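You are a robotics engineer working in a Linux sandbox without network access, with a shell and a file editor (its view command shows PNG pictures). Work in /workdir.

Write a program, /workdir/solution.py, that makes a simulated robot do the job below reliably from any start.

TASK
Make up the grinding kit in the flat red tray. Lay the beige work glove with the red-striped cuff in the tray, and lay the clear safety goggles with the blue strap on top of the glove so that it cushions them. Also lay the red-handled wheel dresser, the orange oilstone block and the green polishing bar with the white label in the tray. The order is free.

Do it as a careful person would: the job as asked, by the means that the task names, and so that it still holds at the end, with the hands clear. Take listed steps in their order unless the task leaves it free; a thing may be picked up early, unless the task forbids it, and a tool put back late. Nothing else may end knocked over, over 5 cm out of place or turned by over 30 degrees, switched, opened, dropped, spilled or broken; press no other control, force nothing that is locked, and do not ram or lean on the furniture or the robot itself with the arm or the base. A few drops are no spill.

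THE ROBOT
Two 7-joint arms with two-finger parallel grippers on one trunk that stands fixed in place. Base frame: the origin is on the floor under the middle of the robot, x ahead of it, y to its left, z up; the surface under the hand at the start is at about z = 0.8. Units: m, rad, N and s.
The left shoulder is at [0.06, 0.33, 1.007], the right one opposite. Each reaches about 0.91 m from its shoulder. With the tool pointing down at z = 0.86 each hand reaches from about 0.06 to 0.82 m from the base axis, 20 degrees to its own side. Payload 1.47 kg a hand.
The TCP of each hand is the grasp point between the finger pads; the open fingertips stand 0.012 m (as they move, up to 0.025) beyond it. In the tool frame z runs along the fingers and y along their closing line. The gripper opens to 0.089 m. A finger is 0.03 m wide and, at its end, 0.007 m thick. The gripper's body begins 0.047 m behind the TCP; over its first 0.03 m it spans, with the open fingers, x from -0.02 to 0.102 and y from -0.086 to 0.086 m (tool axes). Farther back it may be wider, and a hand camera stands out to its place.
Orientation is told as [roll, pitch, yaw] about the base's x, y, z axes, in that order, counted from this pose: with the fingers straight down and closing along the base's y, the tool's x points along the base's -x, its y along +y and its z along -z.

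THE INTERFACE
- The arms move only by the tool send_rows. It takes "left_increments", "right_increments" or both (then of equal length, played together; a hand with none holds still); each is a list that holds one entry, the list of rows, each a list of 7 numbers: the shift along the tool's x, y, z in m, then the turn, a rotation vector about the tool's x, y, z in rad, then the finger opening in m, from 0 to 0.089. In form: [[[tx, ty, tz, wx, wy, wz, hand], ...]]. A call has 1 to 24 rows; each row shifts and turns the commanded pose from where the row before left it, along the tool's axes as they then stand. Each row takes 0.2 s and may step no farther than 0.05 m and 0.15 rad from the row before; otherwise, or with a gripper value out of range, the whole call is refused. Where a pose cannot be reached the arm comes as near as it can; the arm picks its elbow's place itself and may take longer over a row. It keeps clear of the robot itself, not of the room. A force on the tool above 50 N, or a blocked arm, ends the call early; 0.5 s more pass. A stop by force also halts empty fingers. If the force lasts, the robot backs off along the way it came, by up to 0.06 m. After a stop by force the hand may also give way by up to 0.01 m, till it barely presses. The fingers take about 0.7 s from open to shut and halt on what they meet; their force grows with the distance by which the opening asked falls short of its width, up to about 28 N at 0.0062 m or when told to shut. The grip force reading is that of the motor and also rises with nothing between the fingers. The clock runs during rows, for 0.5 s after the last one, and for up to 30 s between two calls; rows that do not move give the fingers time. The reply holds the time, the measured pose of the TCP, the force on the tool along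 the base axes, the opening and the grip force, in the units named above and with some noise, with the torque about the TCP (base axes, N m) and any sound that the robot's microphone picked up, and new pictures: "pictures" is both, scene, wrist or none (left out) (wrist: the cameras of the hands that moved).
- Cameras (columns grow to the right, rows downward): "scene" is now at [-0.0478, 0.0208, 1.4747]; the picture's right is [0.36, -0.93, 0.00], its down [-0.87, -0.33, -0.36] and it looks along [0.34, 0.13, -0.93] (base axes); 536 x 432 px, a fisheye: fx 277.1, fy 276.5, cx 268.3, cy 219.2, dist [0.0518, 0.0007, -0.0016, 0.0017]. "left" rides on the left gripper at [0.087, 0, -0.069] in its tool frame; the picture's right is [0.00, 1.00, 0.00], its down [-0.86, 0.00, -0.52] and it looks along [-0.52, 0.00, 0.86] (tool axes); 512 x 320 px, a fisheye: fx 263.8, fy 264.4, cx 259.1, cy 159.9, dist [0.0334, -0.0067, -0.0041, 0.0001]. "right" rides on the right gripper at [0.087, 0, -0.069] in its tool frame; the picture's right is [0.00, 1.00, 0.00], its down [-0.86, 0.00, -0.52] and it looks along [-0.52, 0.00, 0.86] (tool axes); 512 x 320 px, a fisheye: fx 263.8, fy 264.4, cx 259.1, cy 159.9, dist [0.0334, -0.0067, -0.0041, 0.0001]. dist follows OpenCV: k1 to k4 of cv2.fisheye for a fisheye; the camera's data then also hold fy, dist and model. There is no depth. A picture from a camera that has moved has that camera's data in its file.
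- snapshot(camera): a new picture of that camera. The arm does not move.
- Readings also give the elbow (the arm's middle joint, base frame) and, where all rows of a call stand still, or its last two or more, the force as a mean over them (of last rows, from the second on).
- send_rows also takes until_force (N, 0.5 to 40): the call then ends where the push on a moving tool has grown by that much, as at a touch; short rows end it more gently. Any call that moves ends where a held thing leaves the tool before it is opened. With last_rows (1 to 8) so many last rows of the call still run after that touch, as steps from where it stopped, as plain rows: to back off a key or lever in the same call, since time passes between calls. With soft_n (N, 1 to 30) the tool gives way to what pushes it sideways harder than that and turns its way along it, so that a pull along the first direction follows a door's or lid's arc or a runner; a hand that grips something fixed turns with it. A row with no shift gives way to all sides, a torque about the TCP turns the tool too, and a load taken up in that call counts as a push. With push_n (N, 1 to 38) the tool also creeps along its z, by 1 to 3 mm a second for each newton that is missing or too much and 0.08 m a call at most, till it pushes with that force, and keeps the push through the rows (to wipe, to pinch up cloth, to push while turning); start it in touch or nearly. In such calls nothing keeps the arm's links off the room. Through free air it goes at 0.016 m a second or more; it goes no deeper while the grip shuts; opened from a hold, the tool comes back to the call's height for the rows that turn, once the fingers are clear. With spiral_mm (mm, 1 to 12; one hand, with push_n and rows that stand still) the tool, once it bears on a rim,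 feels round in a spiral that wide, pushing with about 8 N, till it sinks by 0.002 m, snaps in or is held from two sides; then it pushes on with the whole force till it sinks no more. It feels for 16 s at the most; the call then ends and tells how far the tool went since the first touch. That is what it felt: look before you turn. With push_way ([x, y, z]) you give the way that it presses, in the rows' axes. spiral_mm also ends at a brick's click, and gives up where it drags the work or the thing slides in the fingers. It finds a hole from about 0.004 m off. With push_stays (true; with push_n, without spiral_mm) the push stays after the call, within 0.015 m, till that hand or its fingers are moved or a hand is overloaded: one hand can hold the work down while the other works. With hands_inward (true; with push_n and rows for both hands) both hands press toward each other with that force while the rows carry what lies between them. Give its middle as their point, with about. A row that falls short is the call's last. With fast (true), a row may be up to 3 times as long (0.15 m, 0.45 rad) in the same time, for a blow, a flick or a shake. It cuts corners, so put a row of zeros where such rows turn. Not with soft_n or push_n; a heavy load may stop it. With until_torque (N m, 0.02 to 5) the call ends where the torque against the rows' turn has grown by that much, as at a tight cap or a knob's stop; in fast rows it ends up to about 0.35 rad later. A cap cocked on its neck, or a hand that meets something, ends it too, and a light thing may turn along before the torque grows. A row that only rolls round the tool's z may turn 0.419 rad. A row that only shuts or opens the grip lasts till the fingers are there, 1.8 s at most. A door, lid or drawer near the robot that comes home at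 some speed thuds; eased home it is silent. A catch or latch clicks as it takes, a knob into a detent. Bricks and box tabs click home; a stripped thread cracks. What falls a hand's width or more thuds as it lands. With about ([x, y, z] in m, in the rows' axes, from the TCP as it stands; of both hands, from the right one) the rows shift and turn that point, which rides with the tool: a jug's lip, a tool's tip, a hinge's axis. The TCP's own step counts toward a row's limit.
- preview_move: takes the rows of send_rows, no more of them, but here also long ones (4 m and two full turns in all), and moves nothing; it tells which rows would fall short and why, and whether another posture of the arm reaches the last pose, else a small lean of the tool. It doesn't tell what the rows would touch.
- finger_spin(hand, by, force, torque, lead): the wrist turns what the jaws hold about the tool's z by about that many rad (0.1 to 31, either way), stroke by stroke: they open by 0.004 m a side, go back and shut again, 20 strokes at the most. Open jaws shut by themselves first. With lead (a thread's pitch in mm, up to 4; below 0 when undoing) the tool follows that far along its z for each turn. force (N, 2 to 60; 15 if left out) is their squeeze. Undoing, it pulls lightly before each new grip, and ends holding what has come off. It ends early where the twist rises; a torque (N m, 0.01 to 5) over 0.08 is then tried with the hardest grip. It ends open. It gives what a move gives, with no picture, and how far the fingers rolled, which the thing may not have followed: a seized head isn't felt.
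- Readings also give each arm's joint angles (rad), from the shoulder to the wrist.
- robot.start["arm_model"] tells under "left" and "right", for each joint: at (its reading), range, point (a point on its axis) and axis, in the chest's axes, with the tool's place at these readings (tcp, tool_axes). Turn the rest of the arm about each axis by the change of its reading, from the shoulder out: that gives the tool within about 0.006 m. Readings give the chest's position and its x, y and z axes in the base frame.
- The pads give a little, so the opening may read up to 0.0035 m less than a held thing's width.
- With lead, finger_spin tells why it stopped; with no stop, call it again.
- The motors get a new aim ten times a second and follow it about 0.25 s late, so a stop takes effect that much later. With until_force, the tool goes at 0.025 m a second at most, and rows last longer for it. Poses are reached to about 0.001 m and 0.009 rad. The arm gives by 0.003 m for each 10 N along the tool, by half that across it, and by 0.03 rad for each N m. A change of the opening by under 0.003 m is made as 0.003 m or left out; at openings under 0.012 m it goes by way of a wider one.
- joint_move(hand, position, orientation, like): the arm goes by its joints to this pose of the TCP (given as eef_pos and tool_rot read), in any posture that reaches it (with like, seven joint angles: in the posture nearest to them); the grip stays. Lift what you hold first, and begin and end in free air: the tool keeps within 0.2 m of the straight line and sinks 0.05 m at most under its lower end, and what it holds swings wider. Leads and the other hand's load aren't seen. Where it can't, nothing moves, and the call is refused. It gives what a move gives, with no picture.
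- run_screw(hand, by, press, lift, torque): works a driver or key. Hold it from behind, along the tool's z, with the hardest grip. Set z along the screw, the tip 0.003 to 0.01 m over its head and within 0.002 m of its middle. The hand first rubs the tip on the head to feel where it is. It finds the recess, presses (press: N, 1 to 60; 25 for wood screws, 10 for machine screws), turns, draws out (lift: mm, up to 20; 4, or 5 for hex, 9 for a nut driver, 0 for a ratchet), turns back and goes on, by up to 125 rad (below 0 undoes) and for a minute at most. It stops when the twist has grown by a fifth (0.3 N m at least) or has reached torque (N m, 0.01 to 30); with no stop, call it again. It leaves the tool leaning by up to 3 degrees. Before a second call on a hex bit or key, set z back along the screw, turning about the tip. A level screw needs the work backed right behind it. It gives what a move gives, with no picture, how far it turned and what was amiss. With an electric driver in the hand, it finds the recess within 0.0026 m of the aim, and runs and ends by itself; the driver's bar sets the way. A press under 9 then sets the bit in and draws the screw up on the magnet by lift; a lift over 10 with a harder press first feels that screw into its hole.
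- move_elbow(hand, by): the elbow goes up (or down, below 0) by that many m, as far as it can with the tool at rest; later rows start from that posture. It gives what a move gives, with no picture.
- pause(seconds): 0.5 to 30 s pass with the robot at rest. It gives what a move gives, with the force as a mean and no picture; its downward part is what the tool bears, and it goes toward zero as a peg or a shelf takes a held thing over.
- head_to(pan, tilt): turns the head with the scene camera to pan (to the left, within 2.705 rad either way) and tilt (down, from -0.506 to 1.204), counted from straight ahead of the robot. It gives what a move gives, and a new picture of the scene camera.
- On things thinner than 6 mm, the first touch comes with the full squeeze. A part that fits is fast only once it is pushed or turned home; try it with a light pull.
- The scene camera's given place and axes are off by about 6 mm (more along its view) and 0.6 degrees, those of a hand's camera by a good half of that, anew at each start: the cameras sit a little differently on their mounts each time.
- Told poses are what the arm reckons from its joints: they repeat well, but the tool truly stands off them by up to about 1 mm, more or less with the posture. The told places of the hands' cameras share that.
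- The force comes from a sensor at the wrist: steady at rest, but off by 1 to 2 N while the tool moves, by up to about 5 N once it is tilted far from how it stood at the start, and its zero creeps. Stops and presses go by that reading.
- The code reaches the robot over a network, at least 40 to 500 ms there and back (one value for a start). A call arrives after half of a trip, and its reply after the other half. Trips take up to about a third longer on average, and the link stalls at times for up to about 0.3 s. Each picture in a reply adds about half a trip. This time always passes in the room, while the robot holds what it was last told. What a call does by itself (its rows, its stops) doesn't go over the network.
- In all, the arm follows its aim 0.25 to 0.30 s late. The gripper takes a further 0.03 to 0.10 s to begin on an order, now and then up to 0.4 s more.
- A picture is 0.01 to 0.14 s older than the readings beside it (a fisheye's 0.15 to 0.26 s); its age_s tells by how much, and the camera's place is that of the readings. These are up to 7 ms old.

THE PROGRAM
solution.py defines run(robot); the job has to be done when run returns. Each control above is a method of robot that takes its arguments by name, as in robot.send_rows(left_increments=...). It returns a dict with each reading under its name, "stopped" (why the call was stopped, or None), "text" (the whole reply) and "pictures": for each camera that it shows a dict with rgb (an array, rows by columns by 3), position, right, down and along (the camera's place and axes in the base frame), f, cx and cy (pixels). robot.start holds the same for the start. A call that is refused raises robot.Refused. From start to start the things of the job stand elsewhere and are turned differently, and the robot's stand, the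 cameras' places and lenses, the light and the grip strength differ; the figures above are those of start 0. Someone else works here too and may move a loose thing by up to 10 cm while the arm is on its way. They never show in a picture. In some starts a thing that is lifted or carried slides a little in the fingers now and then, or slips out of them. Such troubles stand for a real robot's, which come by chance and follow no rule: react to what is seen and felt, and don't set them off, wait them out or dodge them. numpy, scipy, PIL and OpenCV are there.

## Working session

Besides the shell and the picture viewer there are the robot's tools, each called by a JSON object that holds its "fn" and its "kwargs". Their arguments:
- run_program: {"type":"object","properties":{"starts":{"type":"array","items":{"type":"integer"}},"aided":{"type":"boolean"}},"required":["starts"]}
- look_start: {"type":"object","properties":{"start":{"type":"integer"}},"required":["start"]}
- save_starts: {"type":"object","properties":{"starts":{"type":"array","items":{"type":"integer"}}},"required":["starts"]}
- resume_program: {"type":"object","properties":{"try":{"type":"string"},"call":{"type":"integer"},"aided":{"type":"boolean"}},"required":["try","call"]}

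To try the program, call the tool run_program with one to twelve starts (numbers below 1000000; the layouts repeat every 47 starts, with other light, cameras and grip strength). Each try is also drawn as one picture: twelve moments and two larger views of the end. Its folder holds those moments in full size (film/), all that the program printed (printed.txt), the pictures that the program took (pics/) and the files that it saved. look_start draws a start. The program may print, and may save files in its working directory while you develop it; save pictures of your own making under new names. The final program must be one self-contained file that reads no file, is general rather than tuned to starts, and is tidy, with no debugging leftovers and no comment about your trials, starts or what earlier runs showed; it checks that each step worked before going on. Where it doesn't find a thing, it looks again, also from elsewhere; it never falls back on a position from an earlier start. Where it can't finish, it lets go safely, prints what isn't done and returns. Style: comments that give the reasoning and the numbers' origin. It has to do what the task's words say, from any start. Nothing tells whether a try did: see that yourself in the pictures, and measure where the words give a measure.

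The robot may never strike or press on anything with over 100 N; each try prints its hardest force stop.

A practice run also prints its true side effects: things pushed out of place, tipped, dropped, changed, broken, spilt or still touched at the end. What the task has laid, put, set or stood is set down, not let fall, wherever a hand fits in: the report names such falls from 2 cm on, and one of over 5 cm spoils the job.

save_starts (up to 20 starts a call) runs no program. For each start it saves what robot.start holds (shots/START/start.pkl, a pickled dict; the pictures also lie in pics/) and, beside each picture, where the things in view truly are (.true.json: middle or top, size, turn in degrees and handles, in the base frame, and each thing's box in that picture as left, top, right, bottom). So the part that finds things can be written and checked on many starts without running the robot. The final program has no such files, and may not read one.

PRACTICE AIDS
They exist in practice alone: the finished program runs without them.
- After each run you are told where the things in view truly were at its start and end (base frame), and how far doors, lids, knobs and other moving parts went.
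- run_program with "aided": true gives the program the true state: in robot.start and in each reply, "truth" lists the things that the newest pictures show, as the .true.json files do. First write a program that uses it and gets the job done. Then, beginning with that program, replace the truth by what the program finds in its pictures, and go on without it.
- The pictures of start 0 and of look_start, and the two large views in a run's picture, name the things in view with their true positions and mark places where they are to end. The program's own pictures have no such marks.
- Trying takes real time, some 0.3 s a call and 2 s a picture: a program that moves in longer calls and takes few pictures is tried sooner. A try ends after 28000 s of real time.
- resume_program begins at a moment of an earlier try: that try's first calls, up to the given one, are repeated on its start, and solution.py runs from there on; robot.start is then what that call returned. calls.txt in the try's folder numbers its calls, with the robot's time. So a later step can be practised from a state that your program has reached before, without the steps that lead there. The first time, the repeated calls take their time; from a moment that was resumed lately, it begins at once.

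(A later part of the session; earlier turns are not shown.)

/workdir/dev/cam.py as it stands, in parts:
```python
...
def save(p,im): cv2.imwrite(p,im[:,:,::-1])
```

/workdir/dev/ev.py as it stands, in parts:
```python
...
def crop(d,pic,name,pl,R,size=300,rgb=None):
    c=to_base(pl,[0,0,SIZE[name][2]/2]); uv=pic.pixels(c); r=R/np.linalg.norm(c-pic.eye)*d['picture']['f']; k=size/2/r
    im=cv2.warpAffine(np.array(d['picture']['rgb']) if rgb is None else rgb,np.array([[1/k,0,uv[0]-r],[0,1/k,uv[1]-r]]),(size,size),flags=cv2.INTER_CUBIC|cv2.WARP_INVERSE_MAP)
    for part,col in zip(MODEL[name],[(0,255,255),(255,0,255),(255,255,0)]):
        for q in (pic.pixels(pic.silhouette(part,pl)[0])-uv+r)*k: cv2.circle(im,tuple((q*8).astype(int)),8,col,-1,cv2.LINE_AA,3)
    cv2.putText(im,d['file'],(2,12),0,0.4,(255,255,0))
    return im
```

```bash
cd /workdir; for d in runs/068_*; do echo "== $d"; cat $d/printed.txt | tail -8; ls $d/film | tr '\n' ' '; echo; ls $d/pics | grep png | tail -4 | tr '\n' ' '; echo; cmp $d/solution.py solution.py; done
```

```text
== runs/068_start130
The kit is made up.
00_0s.png 01_17s.png 02_38s.png 03_68s.png 04_85s.png 05_113s.png 06_151s.png 07_205s.png 08_243s.png 09_305s.png 10_360s.png 11_386s.png 
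184_left.png 197_left.png 200_scene.png 202_scene.png 
== runs/068_start131
The kit is made up.
00_0s.png 01_10s.png 02_42s.png 03_59s.png 04_82s.png 05_102s.png 06_134s.png 07_167s.png 08_199s.png 09_237s.png 10_297s.png 11_305s.png 
154_left.png 168_left.png 170_scene.png 172_scene.png 
== runs/068_start132
The kit is made up.
00_0s.png 01_10s.png 02_37s.png 03_55s.png 04_78s.png 05_104s.png 06_128s.png 07_171s.png 08_207s.png 09_245s.png 10_310s.png 11_318s.png 
154_left.png 169_left.png 171_scene.png 173_scene.png 
== runs/068_start133
The kit is made up.
00_0s.png 01_11s.png 02_34s.png 03_62s.png 04_86s.png 05_106s.png 06_131s.png 07_164s.png 08_202s.png 09_259s.png 10_309s.png 11_318s.png 
149_left.png 163_left.png 165_scene.png 167_scene.png 
== runs/068_start134
The kit is made up.
00_0s.png 01_10s.png 02_36s.png 03_53s.png 04_77s.png 05_103s.png 06_126s.png 07_167s.png 08_197s.png 09_232s.png 10_291s.png 11_299s.png 
155_left.png 169_left.png 171_scene.png 173_scene.png 
== runs/068_start135
The kit is made up.
00_0s.png 01_11s.png 02_39s.png 03_61s.png 04_92s.png 05_113s.png 06_158s.png 07_191s.png 08_247s.png 09_290s.png 10_367s.png 11_376s.png 
175_left.png 189_left.png 191_scene.png 193_scene.png 
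== runs/068_start136
Setback: the stone slipped out of the fingers
Setback: the stone slipped out of the fingers
Setback: the goggles slipped out of the fingers
Setback: the goggles slipped out of the fingers
The kit is made up.
00_0s.png 01_17s.png 02_42s.png 03_74s.png 04_97s.png 05_132s.png 06_178s.png 07_224s.png 08_281s.png 09_349s.png 10_439s.png 11_468s.png 
248_left.png 260_left.png 263_scene.png 265_scene.png 
== runs/068_start137
The kit is made up.
00_0s.png 01_18s.png 02_40s.png 03_70s.png 04_95s.png 05_121s.png 06_154s.png 07_197s.png 08_251s.png 09_318s.png 10_372s.png 11_397s.png 
184_left.png 197_left.png 200_scene.png 202_scene.png 
== runs/068_start226
The kit is made up.
00_0s.png 01_10s.png 02_35s.png 03_53s.png 04_76s.png 05_95s.png 06_123s.png 07_155s.png 08_187s.png 09_224s.png 10_284s.png 11_301s.png 
155_left.png 169_left.png 171_scene.png 173_scene.png 
== runs/068_start44
Setback: the bar slipped out of the fingers
Setback: the goggles slipped out of the fingers
The kit is made up.
00_0s.png 01_16s.png 02_40s.png 03_62s.png 04_87s.png 05_111s.png 06_148s.png 07_192s.png 08_242s.png 09_283s.png 10_357s.png 11_395s.png 
203_left.png 216_left.png 218_scene.png 220_scene.png 
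== runs/068_start45
The kit is made up.
00_0s.png 01_10s.png 02_37s.png 03_53s.png 04_86s.png 05_108s.png 06_148s.png 07_180s.png 08_227s.png 09_265s.png 10_332s.png 11_349s.png 
179_left.png 182_scene.png 184_scene.png 188_right.png 
== runs/068_start46
The kit is made up.
00_0s.png 01_11s.png 02_30s.png 03_55s.png 04_79s.png 05_100s.png 06_122s.png 07_155s.png 08_191s.png 09_243s.png 10_286s.png 11_295s.png 
146_left.png 161_left.png 163_scene.png 165_scene.png 
```

View /workdir/runs/068_start44/film.png

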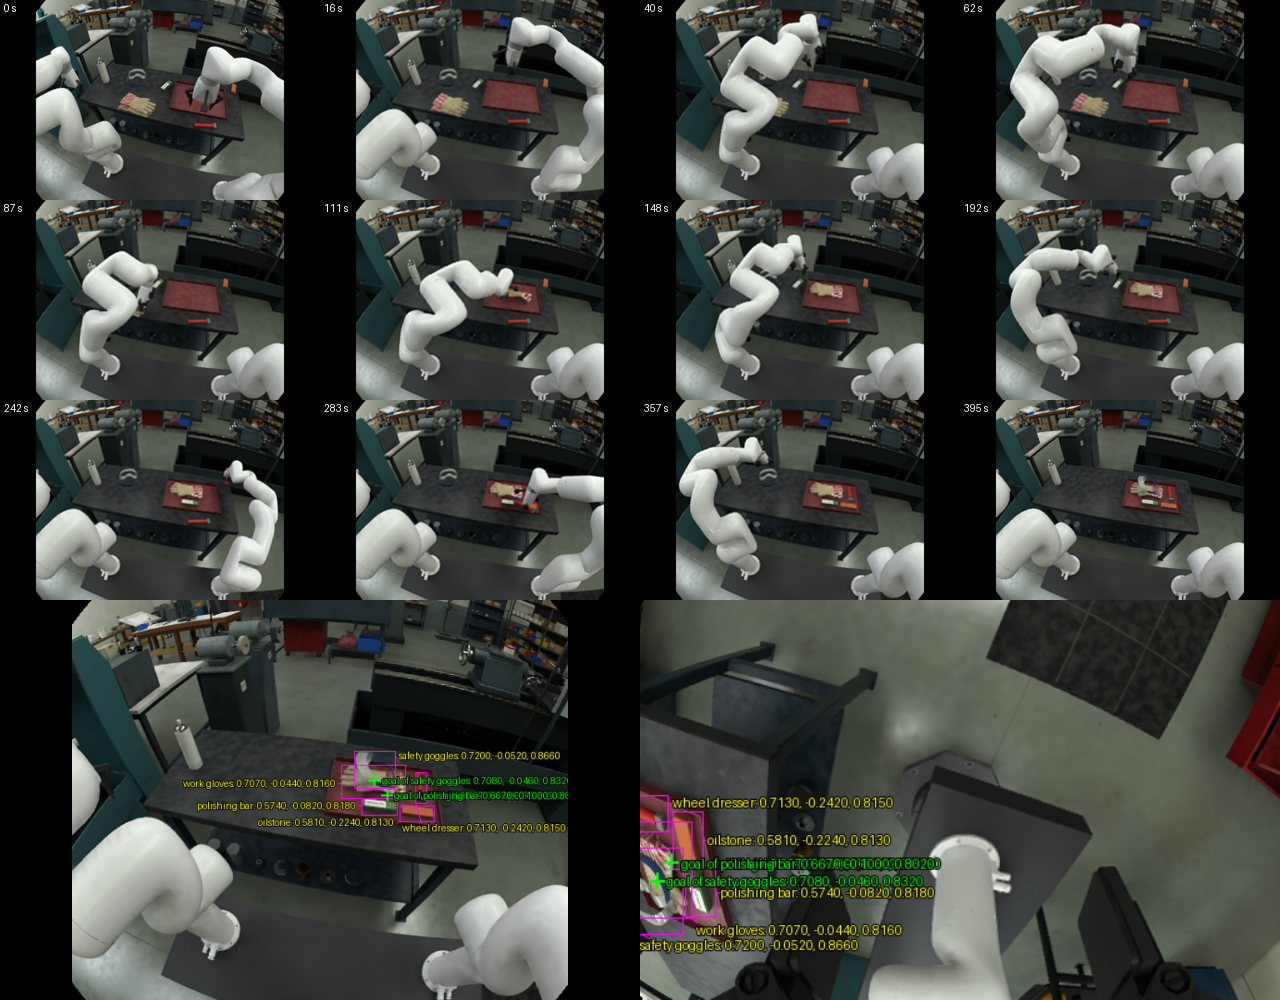

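```bash
cd /workdir; cat > dev/endmont.py <<'EOF'
import sys, glob, os, json
import numpy as np, cv2
from PIL import Image, ImageDraw
pat=sys.argv[1]; out=sys.argv[2]
ds=sorted(glob.glob('/workdir/runs/'+pat))
tiles=[]
for d in ds:
    f=sorted(glob.glob(d+'/pics/*_scene.png'))[-1]
    im=np.array(Image.open(f).convert('RGB'))
    hsv=cv2.cvtColor(im,cv2.COLOR_RGB2HSV)
    red=(((hsv[...,0]<8)|(hsv[...,0]>168))&(hsv[...,1]>110)&(hsv[...,2]>40)).astype(np.uint8)
    red[:90]=0
    m=cv2.morphologyEx(red,cv2.MORPH_CLOSE,np.ones((13,13),np.uint8))
    n,lab,st,cen=cv2.connectedComponentsWithStats(m)
    best=max(range(1,n),key=lambda i: st[i,4]/(1+(np.hypot(cen[i][0]-268,cen[i][1]-216)/120)**2))
    x,y,w,h,_=st[best]; cx,cy=x+w/2,y+h/2-5
    box=(int(cx-85),int(cy-64),int(cx+85),int(cy+64))
    t=Image.fromarray(im).crop(box).resize((425,320),Image.LANCZOS)
    ImageDraw.Draw(t).text((4,4),os.path.basename(d),fill=(255,255,0))
    tiles.append(t)
W=3; H=(len(tiles)+W-1)//W
M=Image.new('RGB',(425*W,320*H))
for i,t in enumerate(tiles): M.paste(t,(425*(i%W),320*(i//W)))
M.save(out)
EOF
python3 dev/endmont.py '068_*' dev/end068.png
```

```text
(no output)
```

View /workdir/dev/end068.png

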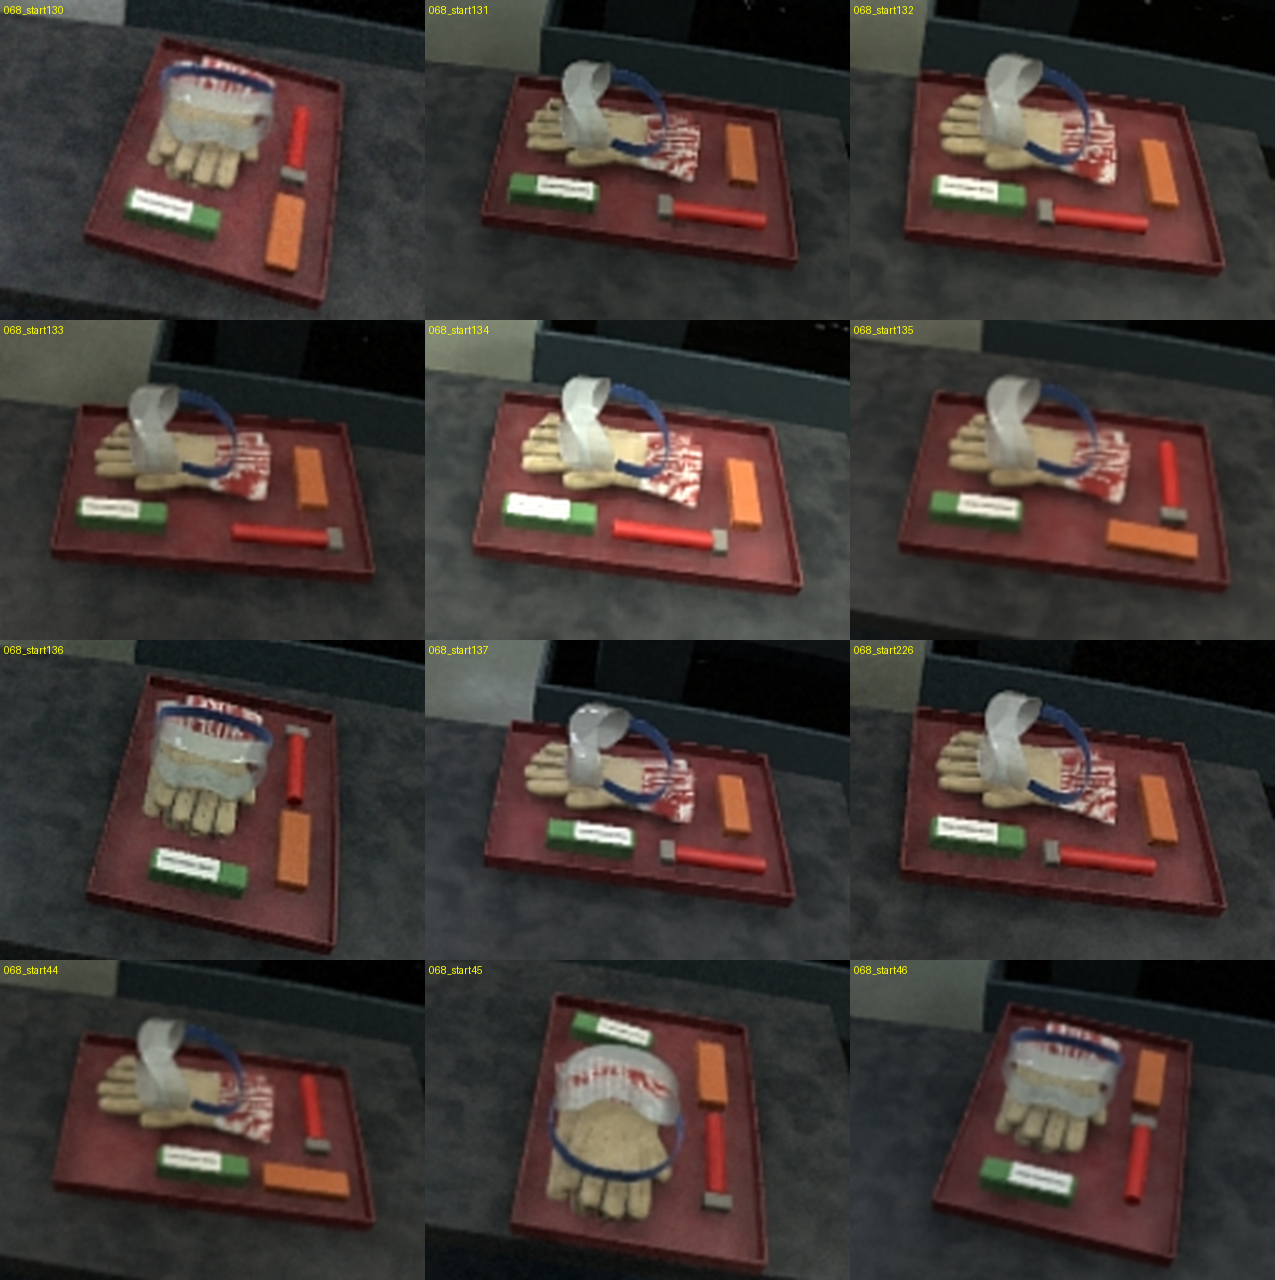

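```bash
cd /workdir; python3 -m py_compile solution.py && echo compiles; grep -nE "^(import|from) " solution.py; echo ---; grep -nE "open\(|pickle|np\.load|np\.save|imread|imwrite|\.save\(|truth|time\.sleep|TODO|XXX|debug" solution.py; echo ---; grep -niE "#.*\b(trial|trials|start [0-9]+|run [0-9]+|earlier run|practice)\b" solution.py; echo ---; grep -n "print(" solution.py; echo ---; cmp solution.py runs/068_start44/solution.py && echo same_as_tried; sed -n 1,40p solution.py; tail -60 solution.py
```

```text
compiles
14:import contextlib
15:import itertools
16:from collections import namedtuple
18:import cv2
19:import numpy as np
20:from scipy.spatial import ConvexHull
21:from scipy.spatial.transform import Rotation
---
---
---
1718:            print(f'Setback: {setback}')
1748:    print('Not done: ' + ', '.join(undone) if undone else 'The kit is made up.')
---
same_as_tried
"""Make up the grinding kit in the red tray.

The head camera finds the things roughly and the hand cameras measure them from
close by, by fitting a small coloured model of each to the pictures.  A planner
shares the tray out and picks grips that the arms reach without touching
anything else.  Each thing is carried low, set down by touch and looked at
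again; what is not where it belongs is done anew.

Units are m, rad and N.  The things' sizes and colours, and how the glove bends, were
measured in hand-camera pictures and by touch; the robot's figures come from its
description.  Plans are compared by a cost without unit: 1 is a slight awkwardness,
such as a hand pitched by 0.6 rad, and NEVER marks what cannot be done.
"""
import contextlib
import itertools
from collections import namedtuple

import cv2
import numpy as np
from scipy.spatial import ConvexHull
from scipy.spatial.transform import Rotation

# ------------------------------------------------------------------ the things

BENCH = 0.800                       # height of the bench top
TRAY_FLOOR = BENCH + 0.002
TRAY_ROOM = np.array([0.204, 0.144])    # half the tray's inner length and width

# Length (a thing's own u axis), width (v) and height.  The glove's fingers and
# the dresser's head point along +u; the goggles' lens faces -v.
SIZE = {
    'tray': (0.420, 0.300, 0.025),
    'glove': (0.270, 0.156, 0.026),
    'goggles': (0.164, 0.159, 0.076),
    'bar': (0.120, 0.035, 0.030),
    'stone': (0.120, 0.040, 0.020),
    'dresser': (0.150, 0.036, 0.023),
    'can': (0.062, 0.062, 0.240),   # not part of the job, only to be kept clear of
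}
# The glove's outline, from the cuff round the thumb and the fingers.
            return
        if name == 'glove':
            self.move_glove(plan)
        else:
            self.move_thing(name, plan)
        self.laid.add(name)
        self.review(plan.hand)
        if name == 'glove':
            self.arrange_glove()

    def let_go(self):
        """After a setback: set down whatever a hand still holds, and park the arms afresh."""
        for hand in set(HANDS) - self.parked:
            if self.opening[hand] == 0 and self.width(hand) > 0.008:
                # With the TCP 27 mm up, shut fingertips are just clear of the tray's floor.
                self.lower(hand, at_height(self.pose(hand), BENCH + 0.027))
            if self.opening[hand] == 0:
                self.set_fingers(hand, min(WIDEST, self.width(hand) + 2 * EASE))
            # Straight up first: the fingers may be astride the goggles, which stand up to
            # 135 mm high on the rim, and the tips reach 25 mm below the TCP.
            with contextlib.suppress(Setback):
                self.rise(hand, max(BENCH + 0.16 - self.pose(hand)[0][2], 0))
            self.park(hand)

    def attempt(self, step, *arguments):
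        """Run a step.  If it fails, say why and make ready for the next."""
        try:
            step(*arguments)
        except (Setback, self.robot.Refused) as setback:
            print(f'Setback: {setback}')
            if self.current and isinstance(setback, DeadEnd):
                self.attempts[self.current] += 5    # so four dead ends use up a thing's attempts
            self.let_go()

    def work(self):
        """Do what is not done yet, till a last check finds nothing to do."""
        self.attempt(self.survey)
        for hand in ('right', 'left'):
            self.attempt(self.calibrate, hand)
        if 'tray' not in self.places:
            return
        self.area = spanned(self.places)
        checked = False
        while True:
            due = [name for name in self.waiting() if name != 'goggles' or self.lies_well('glove')]
            if due:
                self.attempt(self.put, due[0])
            elif checked:
                return
            else:
                self.attempt(self.check)
            checked = not due


def run(robot):
    """Do the job, and say how it ended."""
    job = Job(robot)
    job.work()
    undone = job.undone()
    print('Not done: ' + ', '.join(undone) if undone else 'The kit is made up.')
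```

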